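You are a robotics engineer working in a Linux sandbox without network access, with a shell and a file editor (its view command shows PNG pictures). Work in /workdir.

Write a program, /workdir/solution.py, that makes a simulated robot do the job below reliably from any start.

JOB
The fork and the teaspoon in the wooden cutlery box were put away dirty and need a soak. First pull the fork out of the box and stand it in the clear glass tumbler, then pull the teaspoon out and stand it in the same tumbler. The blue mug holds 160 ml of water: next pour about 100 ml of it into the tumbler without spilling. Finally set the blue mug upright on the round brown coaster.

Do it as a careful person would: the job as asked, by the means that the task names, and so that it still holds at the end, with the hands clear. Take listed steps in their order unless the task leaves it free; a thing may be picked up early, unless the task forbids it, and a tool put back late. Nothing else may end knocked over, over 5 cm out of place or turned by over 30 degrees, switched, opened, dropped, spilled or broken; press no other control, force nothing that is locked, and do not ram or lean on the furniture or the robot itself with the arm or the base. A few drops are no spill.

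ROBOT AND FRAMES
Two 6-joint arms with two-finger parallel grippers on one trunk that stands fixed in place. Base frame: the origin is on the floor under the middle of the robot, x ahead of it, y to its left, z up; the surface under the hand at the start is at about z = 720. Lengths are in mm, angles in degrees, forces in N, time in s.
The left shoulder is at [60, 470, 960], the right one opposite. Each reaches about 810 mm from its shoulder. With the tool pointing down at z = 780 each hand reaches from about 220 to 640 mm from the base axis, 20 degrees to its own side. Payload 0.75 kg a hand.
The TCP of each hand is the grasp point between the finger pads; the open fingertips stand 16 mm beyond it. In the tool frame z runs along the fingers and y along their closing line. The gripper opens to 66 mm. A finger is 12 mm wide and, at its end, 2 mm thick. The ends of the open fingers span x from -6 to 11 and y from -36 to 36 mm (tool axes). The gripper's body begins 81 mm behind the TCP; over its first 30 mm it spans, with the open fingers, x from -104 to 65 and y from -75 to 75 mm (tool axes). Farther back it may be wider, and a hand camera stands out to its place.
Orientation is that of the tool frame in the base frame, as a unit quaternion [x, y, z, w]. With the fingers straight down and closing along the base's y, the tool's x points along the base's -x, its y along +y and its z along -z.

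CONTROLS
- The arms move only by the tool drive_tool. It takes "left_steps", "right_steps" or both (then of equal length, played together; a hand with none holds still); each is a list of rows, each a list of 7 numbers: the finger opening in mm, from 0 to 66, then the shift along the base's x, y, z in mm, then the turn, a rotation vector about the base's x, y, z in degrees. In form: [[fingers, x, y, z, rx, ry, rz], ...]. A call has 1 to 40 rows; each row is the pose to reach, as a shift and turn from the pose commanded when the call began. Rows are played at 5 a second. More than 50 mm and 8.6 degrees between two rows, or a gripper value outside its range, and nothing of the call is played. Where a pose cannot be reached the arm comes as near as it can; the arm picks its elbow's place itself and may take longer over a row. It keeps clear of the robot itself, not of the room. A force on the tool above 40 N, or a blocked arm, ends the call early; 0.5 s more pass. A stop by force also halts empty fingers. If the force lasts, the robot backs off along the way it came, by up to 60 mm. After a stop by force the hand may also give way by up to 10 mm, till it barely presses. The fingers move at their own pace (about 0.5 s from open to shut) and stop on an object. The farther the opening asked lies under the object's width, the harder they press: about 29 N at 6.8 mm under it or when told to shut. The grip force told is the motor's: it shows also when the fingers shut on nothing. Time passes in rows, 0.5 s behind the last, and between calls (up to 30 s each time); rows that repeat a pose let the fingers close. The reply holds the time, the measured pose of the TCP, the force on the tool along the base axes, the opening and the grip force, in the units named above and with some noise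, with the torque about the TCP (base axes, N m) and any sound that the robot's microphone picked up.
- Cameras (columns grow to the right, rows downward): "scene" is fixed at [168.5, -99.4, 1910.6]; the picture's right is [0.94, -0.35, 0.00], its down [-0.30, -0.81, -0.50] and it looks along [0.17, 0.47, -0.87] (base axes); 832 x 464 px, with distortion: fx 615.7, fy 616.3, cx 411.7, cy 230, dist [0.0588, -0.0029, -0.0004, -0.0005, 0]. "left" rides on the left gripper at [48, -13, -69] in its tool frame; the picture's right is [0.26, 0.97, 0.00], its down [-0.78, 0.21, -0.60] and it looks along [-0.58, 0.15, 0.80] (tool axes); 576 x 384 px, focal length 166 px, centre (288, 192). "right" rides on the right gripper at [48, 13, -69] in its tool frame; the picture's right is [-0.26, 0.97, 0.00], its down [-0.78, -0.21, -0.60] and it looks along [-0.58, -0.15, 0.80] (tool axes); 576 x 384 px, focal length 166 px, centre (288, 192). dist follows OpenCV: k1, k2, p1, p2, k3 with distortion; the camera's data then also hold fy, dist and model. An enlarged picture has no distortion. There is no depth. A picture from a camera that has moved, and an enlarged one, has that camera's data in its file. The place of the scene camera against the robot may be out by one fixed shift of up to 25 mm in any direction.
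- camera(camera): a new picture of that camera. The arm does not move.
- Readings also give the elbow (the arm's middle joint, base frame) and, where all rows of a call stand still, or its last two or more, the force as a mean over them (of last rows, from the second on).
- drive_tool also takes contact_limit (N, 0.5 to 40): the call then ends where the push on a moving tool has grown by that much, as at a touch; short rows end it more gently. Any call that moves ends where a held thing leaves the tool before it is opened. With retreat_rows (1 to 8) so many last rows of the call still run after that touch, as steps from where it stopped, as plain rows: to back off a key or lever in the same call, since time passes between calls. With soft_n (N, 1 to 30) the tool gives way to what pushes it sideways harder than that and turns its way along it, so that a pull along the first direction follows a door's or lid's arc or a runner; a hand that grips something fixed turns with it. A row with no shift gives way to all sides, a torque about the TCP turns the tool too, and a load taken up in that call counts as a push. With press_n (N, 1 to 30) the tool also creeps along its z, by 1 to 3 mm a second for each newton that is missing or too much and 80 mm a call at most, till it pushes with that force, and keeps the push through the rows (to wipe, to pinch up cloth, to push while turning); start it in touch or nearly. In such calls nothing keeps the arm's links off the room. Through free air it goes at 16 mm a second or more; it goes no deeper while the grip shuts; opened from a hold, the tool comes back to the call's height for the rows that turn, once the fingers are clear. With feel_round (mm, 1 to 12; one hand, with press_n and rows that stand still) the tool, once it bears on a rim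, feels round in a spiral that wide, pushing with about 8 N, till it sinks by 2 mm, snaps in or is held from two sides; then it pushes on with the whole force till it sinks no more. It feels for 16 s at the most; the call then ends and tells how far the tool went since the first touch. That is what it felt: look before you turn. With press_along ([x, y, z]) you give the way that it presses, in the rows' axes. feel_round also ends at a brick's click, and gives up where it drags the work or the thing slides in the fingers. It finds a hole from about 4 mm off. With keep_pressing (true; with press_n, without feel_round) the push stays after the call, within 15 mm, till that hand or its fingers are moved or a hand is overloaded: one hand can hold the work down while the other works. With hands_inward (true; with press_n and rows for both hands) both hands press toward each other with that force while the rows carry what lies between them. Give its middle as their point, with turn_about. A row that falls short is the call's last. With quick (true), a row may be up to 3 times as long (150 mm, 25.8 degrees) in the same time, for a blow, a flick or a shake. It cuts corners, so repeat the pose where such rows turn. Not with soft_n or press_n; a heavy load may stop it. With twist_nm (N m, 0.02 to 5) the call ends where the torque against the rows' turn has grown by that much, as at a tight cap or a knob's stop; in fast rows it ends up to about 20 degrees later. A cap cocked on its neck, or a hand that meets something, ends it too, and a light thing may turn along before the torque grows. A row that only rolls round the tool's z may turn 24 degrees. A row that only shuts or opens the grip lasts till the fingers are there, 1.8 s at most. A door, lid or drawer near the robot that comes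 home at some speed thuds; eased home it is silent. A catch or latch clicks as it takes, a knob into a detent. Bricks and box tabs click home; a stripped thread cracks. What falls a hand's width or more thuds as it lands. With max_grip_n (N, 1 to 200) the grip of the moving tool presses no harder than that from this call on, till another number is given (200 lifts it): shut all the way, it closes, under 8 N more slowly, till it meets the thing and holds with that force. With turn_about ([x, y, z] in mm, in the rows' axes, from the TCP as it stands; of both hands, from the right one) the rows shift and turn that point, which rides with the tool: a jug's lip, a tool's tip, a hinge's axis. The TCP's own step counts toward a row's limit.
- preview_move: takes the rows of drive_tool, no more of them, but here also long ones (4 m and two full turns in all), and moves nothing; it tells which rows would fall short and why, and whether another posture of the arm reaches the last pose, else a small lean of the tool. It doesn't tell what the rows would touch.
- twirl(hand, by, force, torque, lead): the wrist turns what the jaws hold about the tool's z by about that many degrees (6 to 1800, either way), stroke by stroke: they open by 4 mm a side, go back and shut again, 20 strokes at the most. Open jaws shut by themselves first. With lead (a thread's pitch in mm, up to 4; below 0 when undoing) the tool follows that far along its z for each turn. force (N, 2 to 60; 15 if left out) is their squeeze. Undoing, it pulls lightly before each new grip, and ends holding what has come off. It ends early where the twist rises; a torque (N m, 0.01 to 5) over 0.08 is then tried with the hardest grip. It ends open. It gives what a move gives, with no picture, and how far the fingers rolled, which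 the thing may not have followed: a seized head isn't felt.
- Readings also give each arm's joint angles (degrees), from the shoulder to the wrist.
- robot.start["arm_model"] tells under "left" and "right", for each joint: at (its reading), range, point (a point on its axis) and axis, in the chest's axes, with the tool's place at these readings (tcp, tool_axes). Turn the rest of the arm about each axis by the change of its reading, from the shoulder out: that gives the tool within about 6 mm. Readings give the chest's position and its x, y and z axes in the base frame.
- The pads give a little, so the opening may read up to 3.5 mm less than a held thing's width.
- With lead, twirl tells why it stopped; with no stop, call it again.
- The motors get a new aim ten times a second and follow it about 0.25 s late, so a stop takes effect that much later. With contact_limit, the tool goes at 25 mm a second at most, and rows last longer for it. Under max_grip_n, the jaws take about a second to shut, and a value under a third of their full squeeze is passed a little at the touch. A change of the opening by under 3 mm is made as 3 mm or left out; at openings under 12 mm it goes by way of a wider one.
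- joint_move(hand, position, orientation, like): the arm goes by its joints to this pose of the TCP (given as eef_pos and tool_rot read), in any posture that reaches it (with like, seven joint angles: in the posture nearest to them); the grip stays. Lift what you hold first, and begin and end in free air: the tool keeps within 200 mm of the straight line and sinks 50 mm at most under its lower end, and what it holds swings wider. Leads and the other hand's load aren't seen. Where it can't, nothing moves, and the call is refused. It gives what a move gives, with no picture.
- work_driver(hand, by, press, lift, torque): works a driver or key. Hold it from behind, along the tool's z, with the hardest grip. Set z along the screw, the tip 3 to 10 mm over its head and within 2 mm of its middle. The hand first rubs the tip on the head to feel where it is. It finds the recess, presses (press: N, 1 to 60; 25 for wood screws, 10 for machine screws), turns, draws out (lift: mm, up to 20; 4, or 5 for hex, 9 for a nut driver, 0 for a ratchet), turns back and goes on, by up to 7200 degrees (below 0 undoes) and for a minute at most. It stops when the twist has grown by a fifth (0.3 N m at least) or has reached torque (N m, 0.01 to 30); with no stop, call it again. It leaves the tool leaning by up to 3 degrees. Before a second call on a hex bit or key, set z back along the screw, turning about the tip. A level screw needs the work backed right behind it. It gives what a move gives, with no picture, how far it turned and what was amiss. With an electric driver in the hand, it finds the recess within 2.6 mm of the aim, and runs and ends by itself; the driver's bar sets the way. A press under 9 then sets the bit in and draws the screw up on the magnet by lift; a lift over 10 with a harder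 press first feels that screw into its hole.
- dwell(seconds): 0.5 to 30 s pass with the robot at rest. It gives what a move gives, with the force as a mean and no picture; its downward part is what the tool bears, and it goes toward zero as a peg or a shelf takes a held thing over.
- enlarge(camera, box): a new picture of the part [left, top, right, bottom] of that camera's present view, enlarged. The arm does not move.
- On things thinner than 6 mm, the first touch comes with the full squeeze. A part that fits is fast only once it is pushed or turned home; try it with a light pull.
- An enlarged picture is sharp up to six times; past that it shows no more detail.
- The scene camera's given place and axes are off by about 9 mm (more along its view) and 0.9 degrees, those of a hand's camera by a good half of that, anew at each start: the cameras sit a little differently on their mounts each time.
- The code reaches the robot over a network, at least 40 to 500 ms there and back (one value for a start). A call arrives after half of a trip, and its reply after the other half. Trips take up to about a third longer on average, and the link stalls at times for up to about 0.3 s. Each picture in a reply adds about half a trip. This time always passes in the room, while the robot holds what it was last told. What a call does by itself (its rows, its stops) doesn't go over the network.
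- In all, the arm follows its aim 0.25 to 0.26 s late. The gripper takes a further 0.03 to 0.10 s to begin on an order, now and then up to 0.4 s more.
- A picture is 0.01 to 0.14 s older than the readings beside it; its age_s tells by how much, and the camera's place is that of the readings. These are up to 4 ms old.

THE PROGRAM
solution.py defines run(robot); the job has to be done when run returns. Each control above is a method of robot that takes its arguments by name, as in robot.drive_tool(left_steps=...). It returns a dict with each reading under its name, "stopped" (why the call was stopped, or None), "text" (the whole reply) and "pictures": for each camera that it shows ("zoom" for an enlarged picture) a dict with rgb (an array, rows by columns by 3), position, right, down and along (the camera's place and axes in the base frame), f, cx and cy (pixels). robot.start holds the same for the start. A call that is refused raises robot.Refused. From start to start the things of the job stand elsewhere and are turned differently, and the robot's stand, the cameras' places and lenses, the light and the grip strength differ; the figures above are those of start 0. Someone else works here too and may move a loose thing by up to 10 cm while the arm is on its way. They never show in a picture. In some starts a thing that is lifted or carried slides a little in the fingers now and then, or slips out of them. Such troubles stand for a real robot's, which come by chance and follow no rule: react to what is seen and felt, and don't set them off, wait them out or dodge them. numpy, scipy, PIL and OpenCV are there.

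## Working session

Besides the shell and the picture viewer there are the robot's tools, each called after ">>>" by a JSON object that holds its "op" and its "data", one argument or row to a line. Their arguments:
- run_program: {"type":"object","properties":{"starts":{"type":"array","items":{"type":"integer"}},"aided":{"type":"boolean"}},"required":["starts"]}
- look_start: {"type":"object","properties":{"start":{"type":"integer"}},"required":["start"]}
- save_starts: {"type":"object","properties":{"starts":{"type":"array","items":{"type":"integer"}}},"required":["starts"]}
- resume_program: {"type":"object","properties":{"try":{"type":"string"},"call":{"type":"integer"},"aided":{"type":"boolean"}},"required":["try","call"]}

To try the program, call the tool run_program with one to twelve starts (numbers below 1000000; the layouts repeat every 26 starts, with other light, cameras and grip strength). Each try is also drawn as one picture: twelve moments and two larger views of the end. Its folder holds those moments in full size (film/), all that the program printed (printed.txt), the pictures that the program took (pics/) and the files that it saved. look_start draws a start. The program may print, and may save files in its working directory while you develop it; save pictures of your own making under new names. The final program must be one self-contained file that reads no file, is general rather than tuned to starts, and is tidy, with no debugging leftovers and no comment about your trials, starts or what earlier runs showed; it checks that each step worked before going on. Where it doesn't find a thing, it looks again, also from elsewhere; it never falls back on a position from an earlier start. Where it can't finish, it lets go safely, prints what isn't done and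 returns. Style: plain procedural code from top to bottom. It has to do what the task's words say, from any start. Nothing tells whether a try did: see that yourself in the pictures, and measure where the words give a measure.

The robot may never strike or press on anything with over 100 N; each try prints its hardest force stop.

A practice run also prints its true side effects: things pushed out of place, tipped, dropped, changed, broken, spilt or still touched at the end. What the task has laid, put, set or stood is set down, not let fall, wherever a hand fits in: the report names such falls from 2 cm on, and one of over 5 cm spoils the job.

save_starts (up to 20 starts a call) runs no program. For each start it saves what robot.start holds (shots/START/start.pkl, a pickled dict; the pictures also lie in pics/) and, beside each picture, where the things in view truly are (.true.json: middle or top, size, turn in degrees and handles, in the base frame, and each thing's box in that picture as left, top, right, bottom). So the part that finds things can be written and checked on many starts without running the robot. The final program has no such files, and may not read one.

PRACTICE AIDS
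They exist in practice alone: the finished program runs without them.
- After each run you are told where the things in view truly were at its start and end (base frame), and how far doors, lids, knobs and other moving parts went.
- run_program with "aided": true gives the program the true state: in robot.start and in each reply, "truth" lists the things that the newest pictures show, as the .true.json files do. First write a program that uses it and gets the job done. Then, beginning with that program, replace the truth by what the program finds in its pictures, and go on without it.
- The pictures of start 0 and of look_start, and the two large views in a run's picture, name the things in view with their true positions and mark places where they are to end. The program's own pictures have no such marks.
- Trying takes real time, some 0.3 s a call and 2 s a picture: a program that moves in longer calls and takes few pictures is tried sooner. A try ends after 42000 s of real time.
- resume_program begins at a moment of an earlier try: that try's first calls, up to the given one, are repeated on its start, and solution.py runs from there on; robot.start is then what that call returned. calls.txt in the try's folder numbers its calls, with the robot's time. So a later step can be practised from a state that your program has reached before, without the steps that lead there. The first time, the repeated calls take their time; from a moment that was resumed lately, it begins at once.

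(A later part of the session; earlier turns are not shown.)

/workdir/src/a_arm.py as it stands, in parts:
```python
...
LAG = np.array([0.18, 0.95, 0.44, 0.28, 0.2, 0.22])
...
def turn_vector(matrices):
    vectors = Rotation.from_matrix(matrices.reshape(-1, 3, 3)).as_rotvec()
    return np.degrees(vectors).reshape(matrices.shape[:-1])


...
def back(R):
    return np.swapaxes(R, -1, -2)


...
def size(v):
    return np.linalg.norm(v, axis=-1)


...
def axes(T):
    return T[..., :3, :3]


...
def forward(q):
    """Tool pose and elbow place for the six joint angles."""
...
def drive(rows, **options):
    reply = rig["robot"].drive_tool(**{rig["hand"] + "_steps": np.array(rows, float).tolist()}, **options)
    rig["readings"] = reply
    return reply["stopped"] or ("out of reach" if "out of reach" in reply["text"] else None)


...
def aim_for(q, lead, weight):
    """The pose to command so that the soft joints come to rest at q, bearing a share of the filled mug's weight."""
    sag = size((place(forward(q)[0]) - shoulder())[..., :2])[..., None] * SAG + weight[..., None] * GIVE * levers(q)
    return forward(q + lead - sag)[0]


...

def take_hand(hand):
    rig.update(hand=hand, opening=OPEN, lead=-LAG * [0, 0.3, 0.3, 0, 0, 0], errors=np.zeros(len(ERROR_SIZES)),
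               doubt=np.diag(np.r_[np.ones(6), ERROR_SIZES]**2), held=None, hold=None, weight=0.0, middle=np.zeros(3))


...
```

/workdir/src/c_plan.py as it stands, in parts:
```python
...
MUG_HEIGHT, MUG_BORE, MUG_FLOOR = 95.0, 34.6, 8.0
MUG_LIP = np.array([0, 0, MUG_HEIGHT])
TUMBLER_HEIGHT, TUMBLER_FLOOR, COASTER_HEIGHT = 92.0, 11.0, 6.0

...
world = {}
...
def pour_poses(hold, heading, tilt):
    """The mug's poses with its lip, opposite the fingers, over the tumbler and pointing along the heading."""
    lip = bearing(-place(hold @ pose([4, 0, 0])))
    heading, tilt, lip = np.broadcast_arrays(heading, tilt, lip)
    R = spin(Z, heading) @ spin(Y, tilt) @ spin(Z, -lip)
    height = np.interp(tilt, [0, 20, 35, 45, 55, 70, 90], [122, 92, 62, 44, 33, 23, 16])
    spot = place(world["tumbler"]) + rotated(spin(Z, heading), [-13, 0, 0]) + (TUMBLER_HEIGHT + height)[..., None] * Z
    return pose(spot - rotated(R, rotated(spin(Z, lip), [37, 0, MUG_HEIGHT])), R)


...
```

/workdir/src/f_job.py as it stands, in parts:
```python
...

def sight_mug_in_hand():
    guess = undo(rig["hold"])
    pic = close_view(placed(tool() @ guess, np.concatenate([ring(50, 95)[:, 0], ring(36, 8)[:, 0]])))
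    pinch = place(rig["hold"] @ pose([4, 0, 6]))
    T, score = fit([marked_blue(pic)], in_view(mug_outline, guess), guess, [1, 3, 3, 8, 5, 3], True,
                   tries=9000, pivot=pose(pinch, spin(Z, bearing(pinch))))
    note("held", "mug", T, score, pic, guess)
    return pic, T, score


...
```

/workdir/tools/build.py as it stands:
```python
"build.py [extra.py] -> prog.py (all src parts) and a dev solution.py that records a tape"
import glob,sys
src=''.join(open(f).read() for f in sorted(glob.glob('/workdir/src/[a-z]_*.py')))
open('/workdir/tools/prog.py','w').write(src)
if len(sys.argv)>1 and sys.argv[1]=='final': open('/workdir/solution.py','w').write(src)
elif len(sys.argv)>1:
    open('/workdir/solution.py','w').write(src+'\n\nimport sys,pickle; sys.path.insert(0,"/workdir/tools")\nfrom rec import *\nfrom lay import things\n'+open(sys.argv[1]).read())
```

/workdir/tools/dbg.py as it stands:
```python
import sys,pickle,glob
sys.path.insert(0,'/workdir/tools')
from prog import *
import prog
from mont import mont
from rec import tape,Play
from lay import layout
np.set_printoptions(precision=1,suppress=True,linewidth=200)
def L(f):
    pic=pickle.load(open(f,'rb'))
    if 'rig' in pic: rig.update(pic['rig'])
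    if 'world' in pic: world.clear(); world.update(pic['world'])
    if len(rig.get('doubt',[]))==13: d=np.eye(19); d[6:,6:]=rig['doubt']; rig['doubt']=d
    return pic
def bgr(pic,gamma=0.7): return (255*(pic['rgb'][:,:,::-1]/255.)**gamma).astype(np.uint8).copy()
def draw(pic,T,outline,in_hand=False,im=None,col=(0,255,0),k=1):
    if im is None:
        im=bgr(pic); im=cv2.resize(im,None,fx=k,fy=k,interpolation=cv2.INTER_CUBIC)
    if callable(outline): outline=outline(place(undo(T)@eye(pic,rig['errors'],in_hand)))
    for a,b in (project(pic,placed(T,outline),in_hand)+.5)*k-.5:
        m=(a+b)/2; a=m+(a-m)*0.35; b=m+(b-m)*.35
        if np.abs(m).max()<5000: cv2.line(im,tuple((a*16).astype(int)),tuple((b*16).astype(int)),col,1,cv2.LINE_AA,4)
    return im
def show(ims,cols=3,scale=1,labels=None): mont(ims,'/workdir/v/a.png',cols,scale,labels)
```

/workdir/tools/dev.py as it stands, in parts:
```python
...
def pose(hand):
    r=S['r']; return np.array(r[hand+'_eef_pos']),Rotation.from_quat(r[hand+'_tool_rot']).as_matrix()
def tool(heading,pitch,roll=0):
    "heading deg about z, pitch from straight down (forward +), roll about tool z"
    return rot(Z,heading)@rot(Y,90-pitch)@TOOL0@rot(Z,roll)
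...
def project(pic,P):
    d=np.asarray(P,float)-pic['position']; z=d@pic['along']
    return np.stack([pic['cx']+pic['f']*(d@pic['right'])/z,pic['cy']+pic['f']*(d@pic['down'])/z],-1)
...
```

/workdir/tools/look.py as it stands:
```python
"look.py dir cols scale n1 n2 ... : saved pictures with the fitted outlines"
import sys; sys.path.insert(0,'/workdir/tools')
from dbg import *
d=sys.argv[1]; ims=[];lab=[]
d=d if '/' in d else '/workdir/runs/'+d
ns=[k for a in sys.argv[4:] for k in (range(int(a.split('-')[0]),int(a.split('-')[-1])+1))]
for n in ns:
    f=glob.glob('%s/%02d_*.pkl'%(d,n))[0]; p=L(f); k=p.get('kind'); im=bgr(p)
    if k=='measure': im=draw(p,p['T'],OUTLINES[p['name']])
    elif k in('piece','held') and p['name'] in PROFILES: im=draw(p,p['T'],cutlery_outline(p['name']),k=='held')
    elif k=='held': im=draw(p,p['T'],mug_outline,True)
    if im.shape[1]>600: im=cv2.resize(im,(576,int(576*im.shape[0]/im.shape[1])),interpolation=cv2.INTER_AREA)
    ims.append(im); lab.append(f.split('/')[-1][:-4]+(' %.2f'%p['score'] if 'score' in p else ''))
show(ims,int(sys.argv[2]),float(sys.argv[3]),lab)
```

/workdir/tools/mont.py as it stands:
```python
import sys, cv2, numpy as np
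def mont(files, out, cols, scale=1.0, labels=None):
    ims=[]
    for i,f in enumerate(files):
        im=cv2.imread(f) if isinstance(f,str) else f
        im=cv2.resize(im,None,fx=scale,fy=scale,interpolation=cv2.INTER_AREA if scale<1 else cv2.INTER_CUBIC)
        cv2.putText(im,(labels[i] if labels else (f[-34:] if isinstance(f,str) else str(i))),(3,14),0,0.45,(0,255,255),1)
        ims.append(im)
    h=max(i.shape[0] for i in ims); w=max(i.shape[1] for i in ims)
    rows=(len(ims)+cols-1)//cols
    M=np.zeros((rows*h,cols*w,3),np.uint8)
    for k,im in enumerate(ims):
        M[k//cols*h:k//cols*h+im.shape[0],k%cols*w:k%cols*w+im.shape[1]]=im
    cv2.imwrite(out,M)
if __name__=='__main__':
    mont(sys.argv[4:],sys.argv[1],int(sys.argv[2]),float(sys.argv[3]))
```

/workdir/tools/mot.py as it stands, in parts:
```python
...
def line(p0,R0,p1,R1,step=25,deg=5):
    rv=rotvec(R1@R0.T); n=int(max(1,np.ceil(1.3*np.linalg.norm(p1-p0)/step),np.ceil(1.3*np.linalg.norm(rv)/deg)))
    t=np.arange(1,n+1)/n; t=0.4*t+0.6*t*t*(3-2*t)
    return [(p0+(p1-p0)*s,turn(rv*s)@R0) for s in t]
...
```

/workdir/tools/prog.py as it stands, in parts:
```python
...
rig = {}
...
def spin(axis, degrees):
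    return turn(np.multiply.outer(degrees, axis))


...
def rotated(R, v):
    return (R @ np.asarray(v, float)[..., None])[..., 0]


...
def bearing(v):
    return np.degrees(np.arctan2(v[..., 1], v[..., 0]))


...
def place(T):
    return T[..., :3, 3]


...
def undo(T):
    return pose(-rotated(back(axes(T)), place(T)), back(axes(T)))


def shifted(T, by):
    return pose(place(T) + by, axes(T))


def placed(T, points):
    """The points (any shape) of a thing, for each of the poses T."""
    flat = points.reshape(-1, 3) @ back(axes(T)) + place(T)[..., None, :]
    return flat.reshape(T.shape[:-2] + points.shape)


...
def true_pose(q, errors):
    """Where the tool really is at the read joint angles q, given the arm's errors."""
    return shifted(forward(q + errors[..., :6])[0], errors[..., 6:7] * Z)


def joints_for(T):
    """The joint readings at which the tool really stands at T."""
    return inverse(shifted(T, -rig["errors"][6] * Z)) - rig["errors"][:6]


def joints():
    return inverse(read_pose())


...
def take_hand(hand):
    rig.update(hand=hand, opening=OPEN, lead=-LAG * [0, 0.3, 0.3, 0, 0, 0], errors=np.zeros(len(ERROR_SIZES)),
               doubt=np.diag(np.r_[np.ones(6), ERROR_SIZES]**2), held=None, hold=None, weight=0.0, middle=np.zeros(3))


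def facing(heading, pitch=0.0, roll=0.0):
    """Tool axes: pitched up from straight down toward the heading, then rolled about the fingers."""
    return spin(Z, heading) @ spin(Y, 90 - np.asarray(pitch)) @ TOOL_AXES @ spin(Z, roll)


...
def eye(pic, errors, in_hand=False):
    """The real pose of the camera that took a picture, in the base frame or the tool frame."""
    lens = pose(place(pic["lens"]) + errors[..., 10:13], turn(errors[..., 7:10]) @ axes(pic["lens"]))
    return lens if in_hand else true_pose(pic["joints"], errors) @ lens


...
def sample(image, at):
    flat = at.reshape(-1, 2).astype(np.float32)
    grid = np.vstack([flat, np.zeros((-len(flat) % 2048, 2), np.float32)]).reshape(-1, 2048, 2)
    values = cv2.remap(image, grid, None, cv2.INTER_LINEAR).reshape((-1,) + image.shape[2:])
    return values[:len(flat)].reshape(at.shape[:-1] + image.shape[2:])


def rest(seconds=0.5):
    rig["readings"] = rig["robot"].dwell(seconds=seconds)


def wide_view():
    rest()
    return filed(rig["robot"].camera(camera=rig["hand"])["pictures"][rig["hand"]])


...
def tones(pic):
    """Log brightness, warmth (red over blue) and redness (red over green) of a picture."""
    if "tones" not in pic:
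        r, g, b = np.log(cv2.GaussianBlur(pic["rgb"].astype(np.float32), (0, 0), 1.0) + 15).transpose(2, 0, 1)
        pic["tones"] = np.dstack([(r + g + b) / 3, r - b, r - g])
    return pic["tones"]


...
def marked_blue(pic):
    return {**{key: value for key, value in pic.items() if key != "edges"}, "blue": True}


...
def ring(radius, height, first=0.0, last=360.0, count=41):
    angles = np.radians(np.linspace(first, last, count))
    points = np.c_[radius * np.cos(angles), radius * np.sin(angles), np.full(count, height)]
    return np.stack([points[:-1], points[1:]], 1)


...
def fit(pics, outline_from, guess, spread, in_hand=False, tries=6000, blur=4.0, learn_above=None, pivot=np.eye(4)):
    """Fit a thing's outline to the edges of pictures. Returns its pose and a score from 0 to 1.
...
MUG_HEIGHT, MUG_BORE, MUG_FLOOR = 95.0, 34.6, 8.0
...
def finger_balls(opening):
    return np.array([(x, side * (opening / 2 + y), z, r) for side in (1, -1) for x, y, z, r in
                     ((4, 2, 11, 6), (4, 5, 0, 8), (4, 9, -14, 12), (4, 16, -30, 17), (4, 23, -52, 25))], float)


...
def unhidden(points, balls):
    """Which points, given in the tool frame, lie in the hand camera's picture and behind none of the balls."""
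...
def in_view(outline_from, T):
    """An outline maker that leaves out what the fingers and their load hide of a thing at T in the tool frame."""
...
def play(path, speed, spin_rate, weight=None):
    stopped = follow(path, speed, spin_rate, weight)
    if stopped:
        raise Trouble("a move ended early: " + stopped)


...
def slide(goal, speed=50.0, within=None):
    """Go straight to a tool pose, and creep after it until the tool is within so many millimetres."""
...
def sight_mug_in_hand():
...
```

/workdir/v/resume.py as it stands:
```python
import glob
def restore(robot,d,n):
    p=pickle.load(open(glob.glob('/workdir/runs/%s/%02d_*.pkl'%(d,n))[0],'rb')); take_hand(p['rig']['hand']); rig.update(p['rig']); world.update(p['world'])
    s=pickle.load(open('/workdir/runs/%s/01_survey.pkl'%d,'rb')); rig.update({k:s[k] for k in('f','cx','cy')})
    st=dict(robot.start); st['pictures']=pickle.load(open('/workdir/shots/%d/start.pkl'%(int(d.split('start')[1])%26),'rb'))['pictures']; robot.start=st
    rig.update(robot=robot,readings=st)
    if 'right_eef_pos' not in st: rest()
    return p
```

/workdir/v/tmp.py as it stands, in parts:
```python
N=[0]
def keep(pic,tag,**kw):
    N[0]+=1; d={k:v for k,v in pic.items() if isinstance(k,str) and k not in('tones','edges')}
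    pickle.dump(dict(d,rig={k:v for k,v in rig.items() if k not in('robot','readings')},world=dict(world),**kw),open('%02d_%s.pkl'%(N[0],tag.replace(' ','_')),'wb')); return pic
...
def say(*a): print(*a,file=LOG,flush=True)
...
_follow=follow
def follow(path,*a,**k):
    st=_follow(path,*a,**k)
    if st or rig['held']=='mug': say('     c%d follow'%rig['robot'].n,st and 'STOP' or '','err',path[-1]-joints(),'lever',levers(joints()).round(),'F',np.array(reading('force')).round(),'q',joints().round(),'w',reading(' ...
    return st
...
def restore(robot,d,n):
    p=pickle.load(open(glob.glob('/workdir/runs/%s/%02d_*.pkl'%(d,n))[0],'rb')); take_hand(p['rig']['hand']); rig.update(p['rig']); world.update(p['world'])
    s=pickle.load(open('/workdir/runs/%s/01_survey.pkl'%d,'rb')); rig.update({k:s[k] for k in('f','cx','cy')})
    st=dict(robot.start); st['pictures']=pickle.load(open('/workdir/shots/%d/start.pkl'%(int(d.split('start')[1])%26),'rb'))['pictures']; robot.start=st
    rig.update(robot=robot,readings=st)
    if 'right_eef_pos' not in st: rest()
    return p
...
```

>>> {"op": "resume_program", "data": {
  "try": "024_start3",
  "call": 154
}}

```text
start 3: the program ran to its end; ended at 303 s after 39 calls; force stops 0; side effects: spilled 47 ml or g; tumbler was pushed out of place; spoon is still touched; mug is still touched; tumbler is still touched; something was spilt; picture: runs/026_start3/film.png
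truly, at the start (base frame, mm): fork middle [623.0, -145.0, 804.0], turned 89.0 degrees; tumbler middle [276.0, -129.0, 766.0], turned 14.0 degrees; teaspoon middle [670.0, -159.0, 784.0], turned -92.0 degrees; mug middle [352.0, 88.0, 767.0], turned -93.0 degrees; coaster middle [416.0, -98.0, 723.0], turned -16.0 degrees; kettle lid middle [390.0, -317.0, 935.0], turned to -0.0 degrees (shut 0.0, open 82.0); lid middle [481.0, 153.0, 873.0], turned -81.0 degrees; kettle middle [366.0, -329.0, 835.0], turned -151.0 degrees; coffee jar middle [481.0, 153.0, 801.0], turned -81.0 degrees; lid middle [513.0, 293.0, 930.0], turned -91.0 degrees; kettle switch middle [300.0, -366.0, 757.0], turned to -0.0 degrees (shut 0.0, open 14.0); kettle base middle [392.0, -314.0, 730.0], turned -91.0 degrees; mug middle [333.0, 268.0, 767.0], turned -91.0 degrees; water bottle middle [513.0, 293.0, 826.0], turned -91.0 degrees; sugar bowl lid middle [626.0, 111.0, 796.0], turned -71.0 degrees; sugar bowl middle [626.0, 111.0, 752.0], turned -71.0 degrees
truly, at the end (base frame, mm): fork middle [318.0, -77.0, 731.0], turned 52.0 degrees; tumbler middle [223.0, -185.0, 765.0], turned 17.0 degrees; teaspoon middle [195.0, -193.0, 794.0], turned -35.0 degrees; mug middle [270.0, -103.0, 866.0], turned 159.0 degrees; coaster middle [416.0, -98.0, 723.0], turned -16.0 degrees; kettle lid middle [390.0, -317.0, 935.0], turned to -0.0 degrees (shut 0.0, open 82.0); kettle middle [366.0, -329.0, 835.0], turned -151.0 degrees; lid middle [481.0, 153.0, 873.0], turned -81.0 degrees; kettle base middle [392.0, -314.0, 730.0], turned -91.0 degrees; coffee jar middle [481.0, 153.0, 801.0], turned -81.0 degrees; kettle switch middle [300.0, -366.0, 757.0], turned to -0.0 degrees (shut 0.0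, open 14.0); cutlery box middle [640.0, -164.0, 767.0], turned -95.0 degrees; mug middle [333.0, 268.0, 767.0], turned -91.0 degrees; sugar bowl lid middle [626.0, 111.0, 796.0], turned -71.0 degrees; sugar bowl middle [626.0, 111.0, 752.0], turned -71.0 degrees; lid middle [513.0, 293.0, 930.0], turned -91.0 degrees
truly, parts that move: kettle lid turns from 0 (shut) to 82 (open) degrees: -0 at the start, -0 to -0 on the way, -0 at the end; kettle switch turns from 0 (shut) to 14 (open) degrees: -0 at the start, -0 to -0 on the way, -0 at the end
```

```bash
cd /workdir && cut -c1-170 runs/026_start3/log.txt; python3 tools/look.py 026_start3 3 0.8 1 2 3 7 10 13 16 17 20
```

```text
  2 c6 t269 held mug 0.81 [-33.6  32.8  72.4] moved [-14.3  -1.3  -0.4] [-0.3  9.6  0.7] 
     c7 follow  err [-0.1  0.3  0.4  2.   0.4 -1.2] lever [  0. 461. 331.  74. -59.  -1.] F [ 3. 10. -4.] q [ 75.  14. 120. -84.  31.  -6.] w 7.6 33.4
3 44 275.2 45.51191806674773
     c9 follow  err [-0.1  0.1  0.   1.8 -0.2 -1.3] lever [  0. 455. 324.  72. -92.  -2.] F [ 4. 11.  2.] q [ 76.  14. 124. -96.  33.   9.] w 7.3 33.3
4 49 277.1 50.05592103501172
5 49b 277.1 50.05592103501172
6 49c 278.8 50.16481932094711
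     c14 follow  err [ 0.   0.2  0.3  0.2 -0.2  0.1] lever [   0.  452.  322.   71. -108.   -3.] F [3. 5. 9.] q [  76.   14.  126. -101.   34.   16.] w 7.3 33.2
7 52 280.2 52.58549264101665
8 52b 280.2 52.58549264101665
9 52c 281.9 52.58549264101665
     c19 follow  err [-0.4  0.   0.3  0.3 -0.8 -0.3] lever [   0.  450.  317.   71. -127.   -4.] F [ 3.  6. 12.] q [  77.   14.  128. -107.   37.   24.] w 7.3 32.8
10 55 283.3 55.89891507009775
11 55b 283.3 55.89891507009775
12 55c 285.0 55.806179215309996
     c24 follow  err [ 0.   0.3 -0.   0.8 -0.2 -0.5] lever [   0.  448.  315.   68. -142.   -5.] F [ 3.  6. 15.] q [  77.   14.  130. -113.   39.   31.] w 7.6 33.0
13 58 286.5 58.69791137596298
14 58b 286.5 58.69791137596298
15 58c 288.2 58.764495278845715
     c29 follow  err [-0.1 -0.1 -0.5  1.5 -1.  -1. ] lever [   0.  440.  294.   58. -186.   -8.] F [ 2.  5. 15.] q [  79.   17.  136. -127.   51.   50.] w 7.3 33.0
16 68 290.6 68.92730039995246
17 68b 290.6 68.92730039995246
18 68c 292.3 68.92677894552374
19 end 295.1 68.92677894552374
     c36 follow  err [ 0.4 -2.1 -0.7 -1.  -1.5 -0.5] lever [  0. 430. 229.  71. -57.  15.] F [ -8. -21.  -6.] q [ 71.  30.  82. -26.  74. -79.] w 6.5 32.8
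20 up 301.9 4.000525788267947
 21 c39 t303 held mug 0.86 [-25.7  31.8  75.7] moved [-8.7 -0.7  0.2] [-0.9  5.5  0.7] 
cpu 1
```

View /workdir/v/a.png

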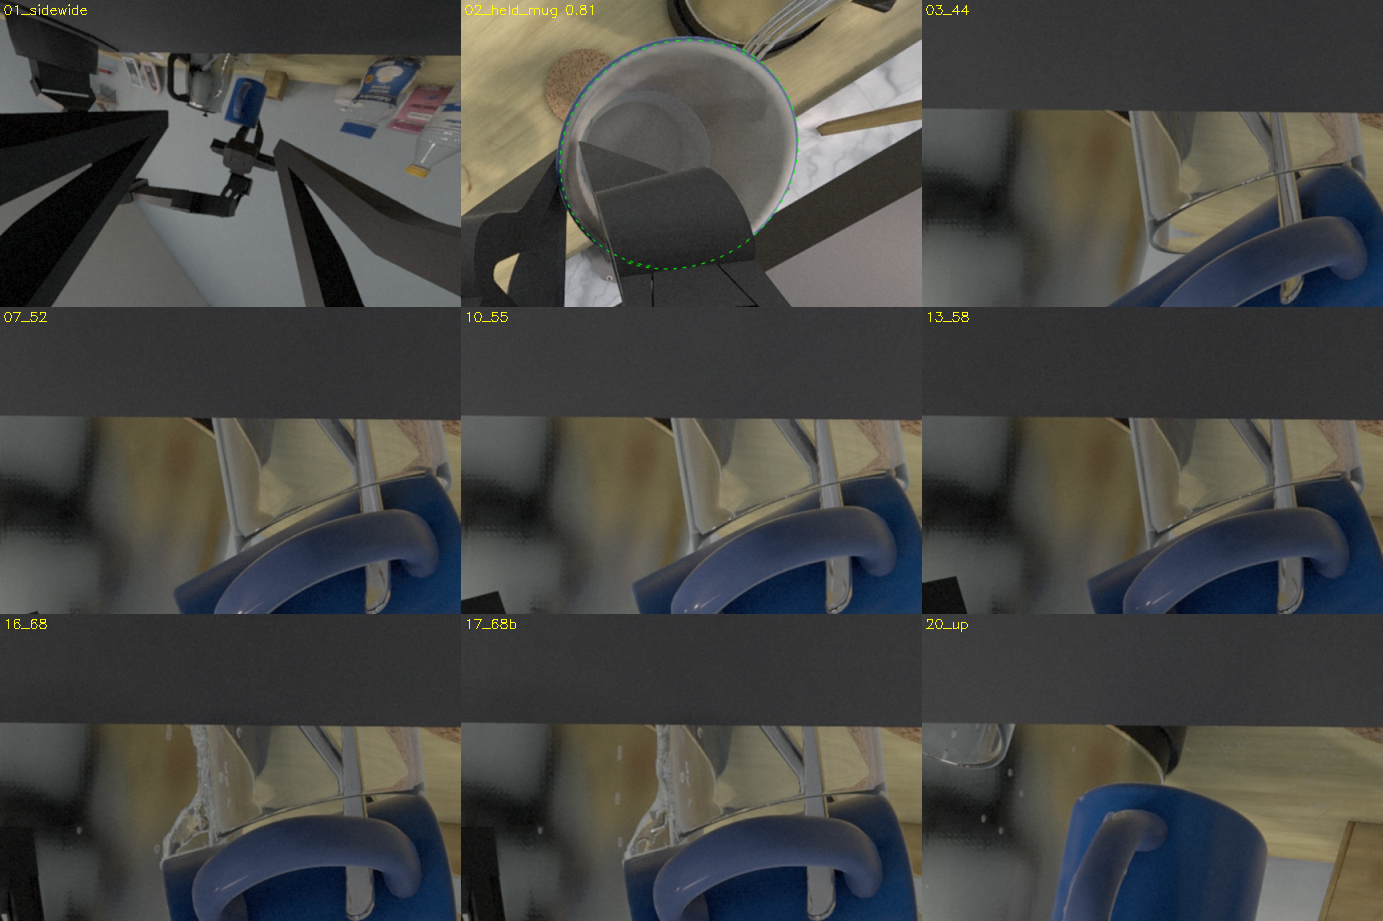

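```bash
cd /workdir && python3 - <<'EOF'
p='src/c_plan.py'; s=open(p).read()
a=s.index('    height = np.interp(tilt, [0, 20'); b=s.index('    return pose(spot - rotated')
s=s[:a]+'''    ahead = np.interp(tilt, [0, 45], [-45, LIP_AHEAD])
    steep = np.radians(np.maximum(tilt, 45))
    height = (11 + (LIP_AHEAD + 40) * np.cos(steep)) / np.sin(steep) + np.maximum(45 - tilt, 0)
    spot = place(world["tumbler"]) + rotated(spin(Z, heading), np.stack([ahead, 0 * ahead, TUMBLER_HEIGHT + height], -1))
'''+s[b:]
s=s.replace('MUG_LIP = np.array([0, 0, MUG_HEIGHT])\n','LIP_AHEAD = 5.0\n')
open(p,'w').write(s)
EOF
cat > v/exp7.py <<'EOF'
def side_cam(p,at):
    saved=dict(rig); take_hand('left'); d=at-p
    T=pose(p,facing(bearing(d),55,0)); follow(np.linspace(joints(),joints_for(shifted(T,30*Z)),8),170,30); follow(joints_for(T)[None],100,30)
    pic=wide_view(); u,v=project(pic,at); r=rig['readings']; rig.update(saved); rig['readings']=r
    return [int(u-54),int(v-36),int(u+54),int(v+36)]
def _run(robot):
    restore(robot,'024_start3',50)
    box=side_cam(np.array([110,50,960.]),place(world['tumbler'])+[12,-5,95])
    pic,T,sc=sight_mug_in_hand(); rig['hold']=undo(T)
    heading=240
    def tip(first,last,rate):
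        P=pour_poses(rig["hold"], heading, np.linspace(first, last, 12)[1:])
        play(joints_for(P @ rig["hold"]), 100, rate)
    def shot(tag):
        p=rig['robot'].enlarge(camera='left',box=box)['pictures']['zoom']; p['rgb']=p['rgb'][::-1,::-1]; keep(p,tag); say(N[0],tag,rig['readings']['time_s'],np.degrees(np.arccos((tool() @ undo(rig["hold"]))[2, 2])))
    slide(shifted(pour_poses(rig["hold"], heading, 0)@rig['hold'],15*Z))
    tip(0,44,14); shot('44'); t=44
    for n in (52,55,58,61,70):
        tip(t,n,10); t=n; shot('%d'%n); rest(0.5); shot('%db'%n); rest(1); shot('%dc'%n)
    rest(2); shot('end'); tip(t,0,14); shot('up'); sight_mug_in_hand()
EOF
cat v/dev.py v/resume.py v/exp7.py > v/tmp.py; python3 tools/build.py v/tmp.py
```

```text
(no output)
```

>>> {"op": "resume_program", "data": {
  "try": "024_start3",
  "call": 154
}}

```text
start 3: the program ran to its end; ended at 313 s after 45 calls; force stops 0; side effects: spilled 11 ml or g; mug is still touched; something was spilt; picture: runs/027_start3/film.png
truly, at the start (base frame, mm): fork middle [623.0, -145.0, 804.0], turned 89.0 degrees; tumbler middle [276.0, -129.0, 766.0], turned 14.0 degrees; teaspoon middle [670.0, -159.0, 784.0], turned -92.0 degrees; mug middle [352.0, 88.0, 767.0], turned -93.0 degrees; coaster middle [416.0, -98.0, 723.0], turned -16.0 degrees; kettle lid middle [390.0, -317.0, 935.0], turned to -0.0 degrees (shut 0.0, open 82.0); lid middle [481.0, 153.0, 873.0], turned -81.0 degrees; kettle middle [366.0, -329.0, 835.0], turned -151.0 degrees; coffee jar middle [481.0, 153.0, 801.0], turned -81.0 degrees; lid middle [513.0, 293.0, 930.0], turned -91.0 degrees; kettle switch middle [300.0, -366.0, 757.0], turned to -0.0 degrees (shut 0.0, open 14.0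); kettle base middle [392.0, -314.0, 730.0], turned -91.0 degrees; mug middle [333.0, 268.0, 767.0], turned -91.0 degrees; water bottle middle [513.0, 293.0, 826.0], turned -91.0 degrees; sugar bowl lid middle [626.0, 111.0, 796.0], turned -71.0 degrees; sugar bowl middle [626.0, 111.0, 752.0], turned -71.0 degrees
truly, at the end (base frame, mm): fork middle [285.0, -153.0, 810.0], turned -47.0 degrees; tumbler middle [274.0, -123.0, 766.0], turned 12.0 degrees; teaspoon middle [259.0, -127.0, 789.0], turned 32.0 degrees; mug middle [294.0, -50.0, 866.0], turned 157.0 degrees; coaster middle [416.0, -98.0, 723.0], turned -16.0 degrees; lid middle [481.0, 153.0, 873.0], turned -81.0 degrees; coffee jar middle [481.0, 153.0, 801.0], turned -81.0 degrees; kettle lid middle [390.0, -317.0, 935.0], turned to -0.0 degrees (shut 0.0, open 82.0); kettle middle [366.0, -329.0, 835.0], turned -151.0 degrees; mug middle [333.0, 268.0, 767.0], turned -91.0 degrees; kettle base middle [392.0, -314.0, 730.0], turned -91.0 degrees; sugar bowl lid middle [626.0, 111.0, 796.0], turned -71.0 degrees; sugar bowl middle [626.0, 111.0, 752.0], turned -71.0 degrees; cutlery box middle [640.0, -164.0, 767.0], turned -95.0 degrees; lid middle [513.0, 293.0, 930.0], turned -91.0 degrees; kettle switch middle [300.0, -366.0, 757.0], turned to -0.0 degrees (shut 0.0, open 14.0)
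truly, parts that move: kettle lid turns from 0 (shut) to 82 (open) degrees: -0 at the start, -0 to -0 on the way, -0 at the end; kettle switch turns from 0 (shut) to 14 (open) degrees: -0 at the start, -0 to -0 on the way, -0 at the end
```

```bash
cd /workdir && grep -v follow runs/027_start3/log.txt | cut -c1-100; python3 tools/look.py 027_start3 4 0.68 2-17
```

```text
  1 c6 t268 held mug 0.85 [-33.5  32.6  72.3] moved [-14.4  -1.5  -0.3] [-0.4  9.7  0.7] 
2 44 277.9 43.69906413811474
3 52 280.3 52.93881610867308
4 52b 281.4 52.93851131611487
5 52c 283.1 52.93881610867308
6 55 284.5 55.911643436891964
7 55b 285.6 55.911643436891964
8 55c 287.3 55.911643436891964
9 58 288.7 58.42386154130593
10 58b 289.8 58.31623635034788
11 58c 291.4 58.31623635034788
12 61 292.9 61.4621646222891
13 61b 294.0 61.462893975593836
14 61c 295.6 61.462893975593836
15 70 298.1 70.76798958924728
16 70b 299.2 70.76798958924728
17 70c 300.8 70.78055798161026
18 end 303.4 70.78055798161026
19 up 311.9 1.602651602735666
 20 c45 t313 held mug 0.86 [-33.6  32.6  72.2] moved [0.2 0.  0.1] [-0.1 -0.1 -0. ] 
cpu 1
```

View /workdir/v/a.png

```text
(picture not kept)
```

```bash
cd /workdir
python3 tools/build.py; cat > v/t16.py <<'EOF'
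import sys; sys.path.insert(0,'tools')
from dbg import *
def mugpose(p):
    if p.get('kind')=='measure': return p['T']
    hold=rig['hold']; guess=undo(hold); at=place(hold@pose([4,0,6])); pinch=pose(at,spin(Z,bearing(at)))
    T,sc=fit([marked_blue(p)],in_view(mug_outline,guess),guess,[1,3,3,8,5,3],True,pivot=pinch,tries=9000)
    return true_pose(p['joints'],rig['errors'])@T
def unwrap(p,M,span=80):
    v=place(undo(M)@eye(p,rig['errors'])); ang=np.radians(bearing(-v)+np.linspace(-span,span,161)); lv=np.arange(90,-10,-0.5)
    up=M[2,:3]; x,y=MUG_BORE*np.cos(ang),MUG_BORE*np.sin(ang); z=lv[:,None]-(up[0]*x+up[1]*y)/up[2]
    P=np.stack(np.broadcast_arrays(x,y,z),-1)
    return sample(tones(p),project(p,placed(M,P))),lv,v
if __name__=='__main__':
  ims=[];lab=[]
  for d,ns in (('024_start0',(50,51,55,57,60,63,66)),('024_start3',(43,44,47,50,53,56,59)),('027_start3',(20,))):
    for n in ns:
        p=L(glob.glob('runs/%s/%02d_*.pkl'%(d,n))[0]); U,lv,v=unwrap(p,mugpose(p)); print(d,n,v)
        im=np.hstack([np.clip(128+(U[...,0]-np.median(U[...,0]))*300,0,255),np.clip(128+(U[...,1]-np.median(U[...,1]))*1200,0,255)]).astype(np.uint8)
        im=cv2.cvtColor(im,cv2.COLOR_GRAY2BGR)
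        for z in range(0,90,10): cv2.line(im,(158,(90-z)*2),(164+4*(z==50),(90-z)*2),(0,255,0))
        ims.append(im); lab.append(d[-1]+':%d'%n)
  show(ims,4,1.15,lab)
EOF
python3 v/t16.py
```

```text
024_start0 50 [-116.8   36.2  299.8]
024_start0 51 [ 11.6  33.3 213.9]
024_start0 55 [  1.8  40.8 161.8]
024_start0 57 [ -4.6  53.7 157.6]
024_start0 60 [ -4.5  53.5 157.6]
024_start0 63 [ -4.9  53.7 157.6]
024_start0 66 [ -4.7  53.9 157.6]
024_start3 43 [ 98.6 -71.7 309.8]
024_start3 44 [ 41.2 -19.7 218.2]
024_start3 47 [-10.  -10.6 168.7]
024_start3 50 [-16.9 -23.6 169.8]
024_start3 53 [-16.6 -23.6 169.9]
024_start3 56 [-17.9 -22.5 170.4]
024_start3 59 [-18.6 -23.6 169.8]
027_start3 20 [-17.  -24.  169.3]
```

View /workdir/v/a.png

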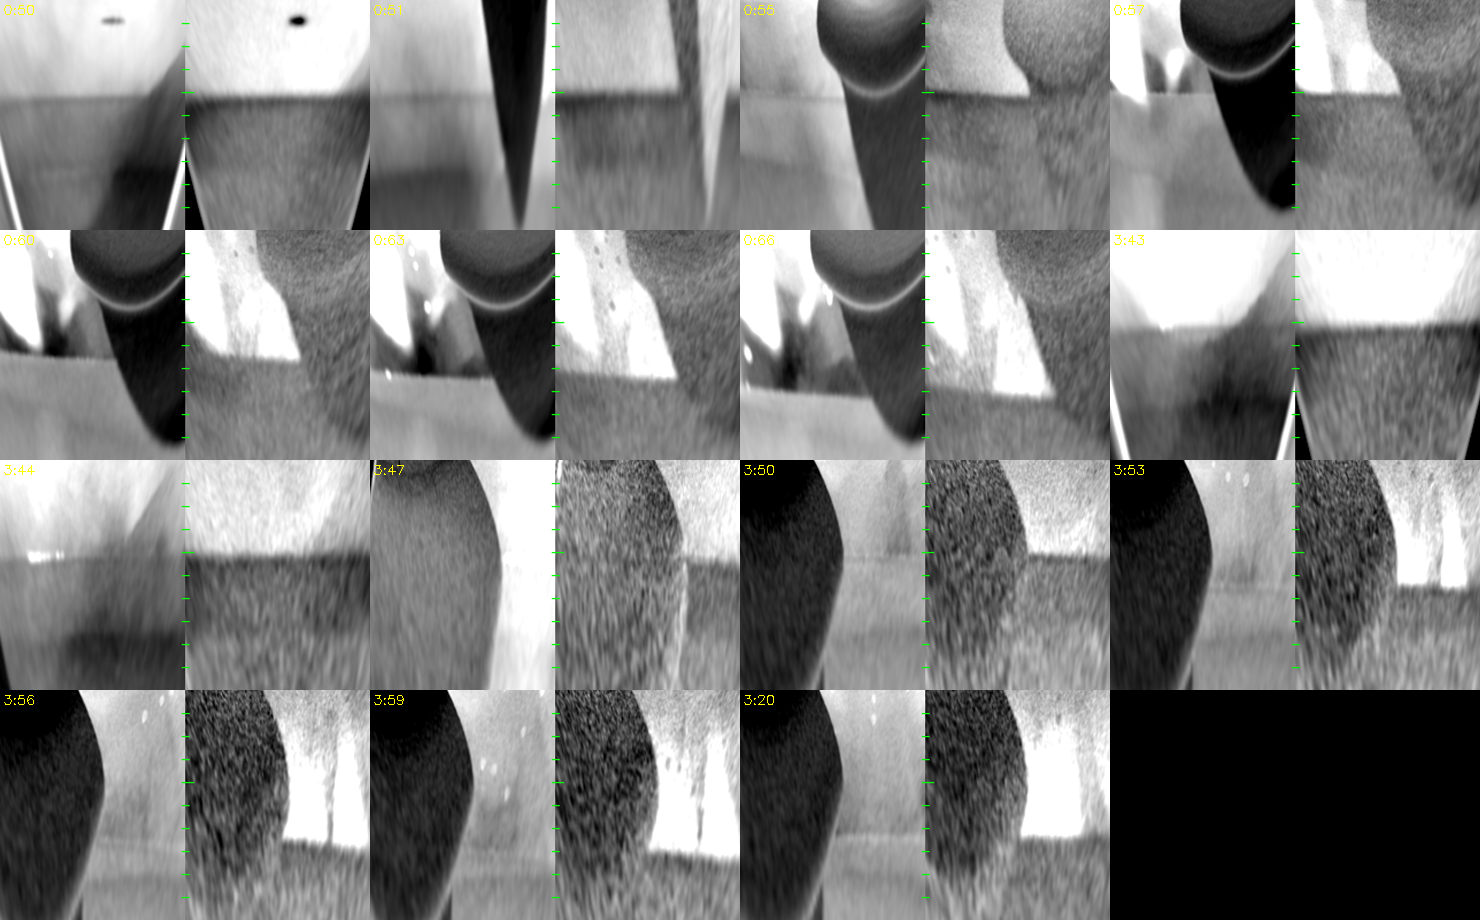

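```bash
cd /workdir && python3 - <<'EOF'
p='src/a_arm.py'; s=open(p).read()
a=s.index('def follow(path'); b=s.index('def take_hand')
s=s[:a]+'''def perform(steps, weights):
    """Play joint angles, five a second from the present ones on, leading each joint by its lag and sag.

    Returns why the move was stopped, or None.
    """
    leads = [rig["lead"]]
    for change in np.diff(steps, axis=0):
        leads.append(np.clip(leads[-1] + np.clip(8 * change, -0.8, 0.8), -LAG, LAG))
    aims = aim_for(steps, np.array(leads), weights)
    for first in range(0, len(aims) - 1, 40):
        start, ends = aims[first], aims[first + 1:first + 41]
        stopped = drive(np.c_[np.full(len(ends), rig["opening"]), place(ends) - place(start),
                              turn_vector(axes(ends) @ axes(start).T)])
        if stopped:
            rig.update(lead=np.zeros(6), weight=weights[first])
            return stopped
    rig.update(lead=np.clip(leads[-1] + 0.5 * (steps[-1] - joints()), -LAG, LAG), weight=weights[-1])
    return None


def follow(path, speed=130.0, spin_rate=28.0, weight=None):
    """Go along a path of joint angles with a gentle start and end, changing to a new share of the mug's weight."""
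    path = np.vstack([joints(), path])
    gain = 0 if weight is None else weight - rig["weight"]
    T = forward(path)[0]
    swing = np.maximum(size(turn_vector(axes(T[1:]) @ back(axes(T[:-1])))), np.abs(np.diff(path[:, 2])) * 1.3)
    clock = np.r_[0, np.cumsum(np.maximum(size(np.diff(place(T), axis=0)) / speed, swing / spin_rate))]
    count = int(np.ceil(5 * (clock[-1] + abs(gain)) + 1e-6))
    pace = np.convolve(np.ones(count), np.ones(min(count, 4)))
    s = np.r_[0, np.cumsum(pace), pace.sum()] / pace.sum()
    return perform(np.stack([np.interp(s * clock[-1], clock, column) for column in path.T], 1), rig["weight"] + s * gain)


'''+s[b:]
open(p,'w').write(s)
p='src/f_job.py'; s=open(p).read()
s=s.replace('def sight_mug_in_hand():','''def water_line(pic, mug):
    """The height at the mug's axis of the plane in which the wall turns cooler in colour, and how clear that step is."""
    viewer, up = place(undo(mug) @ eye(pic, rig["errors"])), mug[2, :3]
    wall, levels = ring(MUG_BORE, 0, count=121)[:, 0], np.arange(8, 80, 0.25)
    points = wall + (levels[:, None] - wall @ up / up[2])[..., None] * Z
    mouth = points + (viewer - points) * (MUG_HEIGHT - points[..., 2:]) / (viewer[2] - points[..., 2:])
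    seen = (size(mouth[..., :2]) < MUG_BORE - 1) & (np.abs(points[..., 2] - 51) < 41)
    seen &= unhidden(placed(undo(true_pose(pic["joints"], rig["errors"])) @ mug, points), finger_balls(rig["opening"]))
    warmth = sample(tones(pic), project(pic, placed(mug, points)))[..., 1]
    step = cv2.filter2D(warmth, -1, np.sign(np.arange(-10.0, 11))[:, None] / 10)
    seen = cv2.erode(seen.astype(np.uint8), np.ones((21, 1)))
    clear = (np.clip(step, -0.1, 0.1) * seen).sum(1) / np.maximum(seen.sum(1), 15)
    return levels[clear.argmax()], clear.max()


def sight_mug_in_hand():''')
open(p,'w').write(s)
EOF
python3 tools/build.py; cat > v/t17.py <<'EOF'
import sys; sys.path.insert(0,'v')
from t16 import *
for d,ns in (('024_start0',(50,51,54,55,57,58,60,61,63,64,66,70)),('024_start3',(13,43,44,47,50,51,53,54,56,57,59,63)),('027_start3',(1,20))):
    print(d,end=': ')
    for n in ns:
        p=L(glob.glob('runs/%s/%02d_*.pkl'%(d,n))[0]); print('%d: %.1f (%.3f)'%(n,*water_line(p,mugpose(p))),end='  ')
    print()
for f in sorted(glob.glob('runs/024_start9/*mug.pkl')):
    p=L(f)
    if p['kind'] in('measure','held'): print(f[-20:],'%.1f %.3f'%water_line(p,mugpose(p)))
EOF
python3 v/t17.py
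cat > v/exp8.py <<'EOF'
def _run(robot):
    global LIP_AHEAD
    restore(robot,'024_start3',50)
    pic,T,sc=sight_mug_in_hand(); rig['hold']=undo(T); say('level',water_line(pic,tool()@T))
    heading=240; LIP_AHEAD=AHEAD
    Q=lambda t:joints_for(pour_poses(rig["hold"], heading, np.array(t,float))@rig["hold"])
    slide(shifted(pour_poses(rig["hold"], heading, 0)@rig['hold'],15*Z))
    play(Q(np.linspace(0,45,12)),60,14); rest(1)
    pic,T,sc=sight_mug_in_hand(); rig['hold']=undo(T); M=tool()@T; print('at45',np.degrees(np.arccos(M[2,2])),water_line(pic,M)); keep(wide_view(),'wide45')
    play(Q([45]),20,8)
    t0=rig['readings']['time_s']; steps=np.vstack([joints(),Q(TILTS)]); perform(steps,np.ones(len(steps))); print('took',rig['readings']['time_s']-t0,'for',len(TILTS)*.2+.5)
    pic,T,sc=sight_mug_in_hand(); M=tool()@T; print('after45',np.degrees(np.arccos(M[2,2])),water_line(pic,M)); keep(wide_view(),'wide45')
    play(Q(np.linspace(45,0,12)),60,14); rest(2)
    for i in range(2): pic,T,sc=sight_mug_in_hand(); l=water_line(pic,tool()@T); print('level',l,'poured',(48.5-l[0])*3.76)
EOF
(cat v/dev.py v/resume.py v/exp8.py; echo "AHEAD=-4; TILTS=[47,51,57,63,69,74,76,77,77,75,69,61,53,47,45,45]") > v/tmp.py; python3 tools/build.py v/tmp.py
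```

```text
024_start0: 50: 48.8 (0.061)  51: 50.0 (0.032)  54: 50.2 (0.033)  55: 50.2 (0.032)  57: 50.0 (0.063)  58: 27.2 (0.005)  60: 35.0 (0.037)  61: 19.2 (0.004)  63: 26.5 (0.041)  64: 20.2 (0.001)  66: 19.2 (0.037)  70: 18.5 (0.040)  
024_start3: 13: 49.0 (0.061)  43: 49.0 (0.059)  44: 49.2 (0.043)  47: 42.5 (0.047)  50: 49.0 (0.032)  51: 29.5 (0.024)  53: 35.5 (0.037)  54: 10.2 (0.017)  56: 23.5 (0.029)  57: 12.0 (0.006)  59: 17.8 (0.038)  63: 21.0 (0.052)  
027_start3: 1: 49.0 (0.029)  20: 27.0 (0.039)  
9/13_measure_mug.pkl 49.0 0.057
9/43_measure_mug.pkl 49.0 0.061
9/44_measure_mug.pkl 49.2 0.044
art9/47_held_mug.pkl 49.5 0.047
art9/48_held_mug.pkl 49.2 0.053
```

>>> {"op": "resume_program", "data": {
  "try": "024_start3",
  "call": 154
}}

```text
start 3: the program ran to its end; ended at 293 s after 21 calls; force stops 0; side effects: mug is still touched; picture: runs/028_start3/film.png
truly, at the start (base frame, mm): fork middle [623.0, -145.0, 804.0], turned 89.0 degrees; tumbler middle [276.0, -129.0, 766.0], turned 14.0 degrees; teaspoon middle [670.0, -159.0, 784.0], turned -92.0 degrees; mug middle [352.0, 88.0, 767.0], turned -93.0 degrees; coaster middle [416.0, -98.0, 723.0], turned -16.0 degrees; kettle lid middle [390.0, -317.0, 935.0], turned to -0.0 degrees (shut 0.0, open 82.0); lid middle [481.0, 153.0, 873.0], turned -81.0 degrees; kettle middle [366.0, -329.0, 835.0], turned -151.0 degrees; coffee jar middle [481.0, 153.0, 801.0], turned -81.0 degrees; lid middle [513.0, 293.0, 930.0], turned -91.0 degrees; kettle switch middle [300.0, -366.0, 757.0], turned to -0.0 degrees (shut 0.0, open 14.0); kettle base middle [392.0, -314.0, 730.0], turned -91.0 degrees; mug middle [333.0, 268.0, 767.0], turned -91.0 degrees; water bottle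 middle [513.0, 293.0, 826.0], turned -91.0 degrees; sugar bowl lid middle [626.0, 111.0, 796.0], turned -71.0 degrees; sugar bowl middle [626.0, 111.0, 752.0], turned -71.0 degrees
truly, at the end (base frame, mm): fork middle [285.0, -153.0, 810.0], turned -47.0 degrees; tumbler middle [274.0, -123.0, 766.0], turned 12.0 degrees; teaspoon middle [259.0, -128.0, 789.0], turned 32.0 degrees; mug middle [297.0, -45.0, 864.0], turned 158.0 degrees; coaster middle [416.0, -98.0, 723.0], turned -16.0 degrees; lid middle [481.0, 153.0, 873.0], turned -81.0 degrees; coffee jar middle [481.0, 153.0, 801.0], turned -81.0 degrees; kettle lid middle [390.0, -317.0, 935.0], turned to -0.0 degrees (shut 0.0, open 82.0); kettle middle [366.0, -329.0, 835.0], turned -151.0 degrees; mug middle [333.0, 268.0, 767.0], turned -91.0 degrees; sugar bowl lid middle [626.0, 111.0, 796.0], turned -71.0 degrees; kettle base middle [392.0, -314.0, 730.0], turned -91.0 degrees; lid middle [513.0, 293.0, 930.0], turned -91.0 degrees; sugar bowl middle [626.0, 111.0, 752.0], turned -71.0 degrees; cutlery box middle [640.0, -164.0, 767.0], turned -95.0 degrees; kettle switch middle [300.0, -366.0, 757.0], turned to -0.0 degrees (shut 0.0, open 14.0)
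truly, parts that move: kettle lid turns from 0 (shut) to 82 (open) degrees: -0 at the start, -0 to -0 on the way, -0 at the end; kettle switch turns from 0 (shut) to 14 (open) degrees: -0 at the start, -0 to -0 on the way, -0 at the end
at45 44.31114646877945 (np.float64(47.5), np.float64(0.026193423349349224))
took 3.7999999999999545 for 3.7
after45 44.646323930396704 (np.float64(13.0), np.float64(0.03077261107308524))
level (np.float64(19.5), np.float64(0.03283192265418268)) poured 109.03999999999999
level (np.float64(19.5), np.float64(0.03309878995341639)) poured 109.03999999999999
```

```bash
cd /workdir
cut -c1-170 runs/028_start3/log.txt; python3 tools/look.py 028_start3 3 0.9 2-6
```

```text
  1 c2 t261 held mug 0.85 [-33.8  32.9  72.3] moved [-14.1  -1.3  -0.5] [-0.3  9.6  0.7] 
level (np.float64(49.25), np.float64(0.028454980607760156))
     c3 follow  err [ 0.   0.3 -0.4 -0.3  0.6  0.1] lever [  0. 494. 262.  78. -35.  14.] F [-10. -25.  -6.] q [ 70.  38.  66. -26.  77. -83.] w 7.8 33.2
     c4 follow  err [-0.1 -0.9  0.4  1.2  0.  -0.6] lever [  0. 466. 330.  75. -58.  -1.] F [  5.  19. -12.] q [ 75.  15. 119. -83.  32.  -7.] w 7.6 32.8
  2 c7 t273 held mug 0.90 [-34.6  33.6  71.8] moved [1.  0.7 0.2] [ 0.6 -0.8  0. ] 
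     c10 follow  err [ 0.   0.3 -0.2  0.6  0.4 -0.3] lever [  0. 464. 331.  76. -60.  -1.] F [  6.  18. -12.] q [ 76.  14. 119. -84.  32.  -5.] w 7.6 32.6
  4 c13 t280 held mug 0.89 [-33.9  34.5  72. ] moved [-0.7  0.9  0.1] [0.8 0.1 0.2] 
     c16 follow  err [ 0.1  0.3  0.1 -0.2 -0.5 -0.2] lever [  0. 493. 259.  80. -37.  14.] F [ -9. -25.  -5.] q [ 70.  38.  67. -27.  75. -81.] w 7.3 33.4
  6 c19 t291 held mug 0.86 [-33.2  33.7  72.8] moved [-1.7  0.1 -0.3] [0.2 1.  0.1] 
  7 c21 t292 held mug 0.88 [-33.   33.7  72.9] moved [-1.8  0.1 -0.3] [0.1 1.2 0.1] 
cpu 1
```

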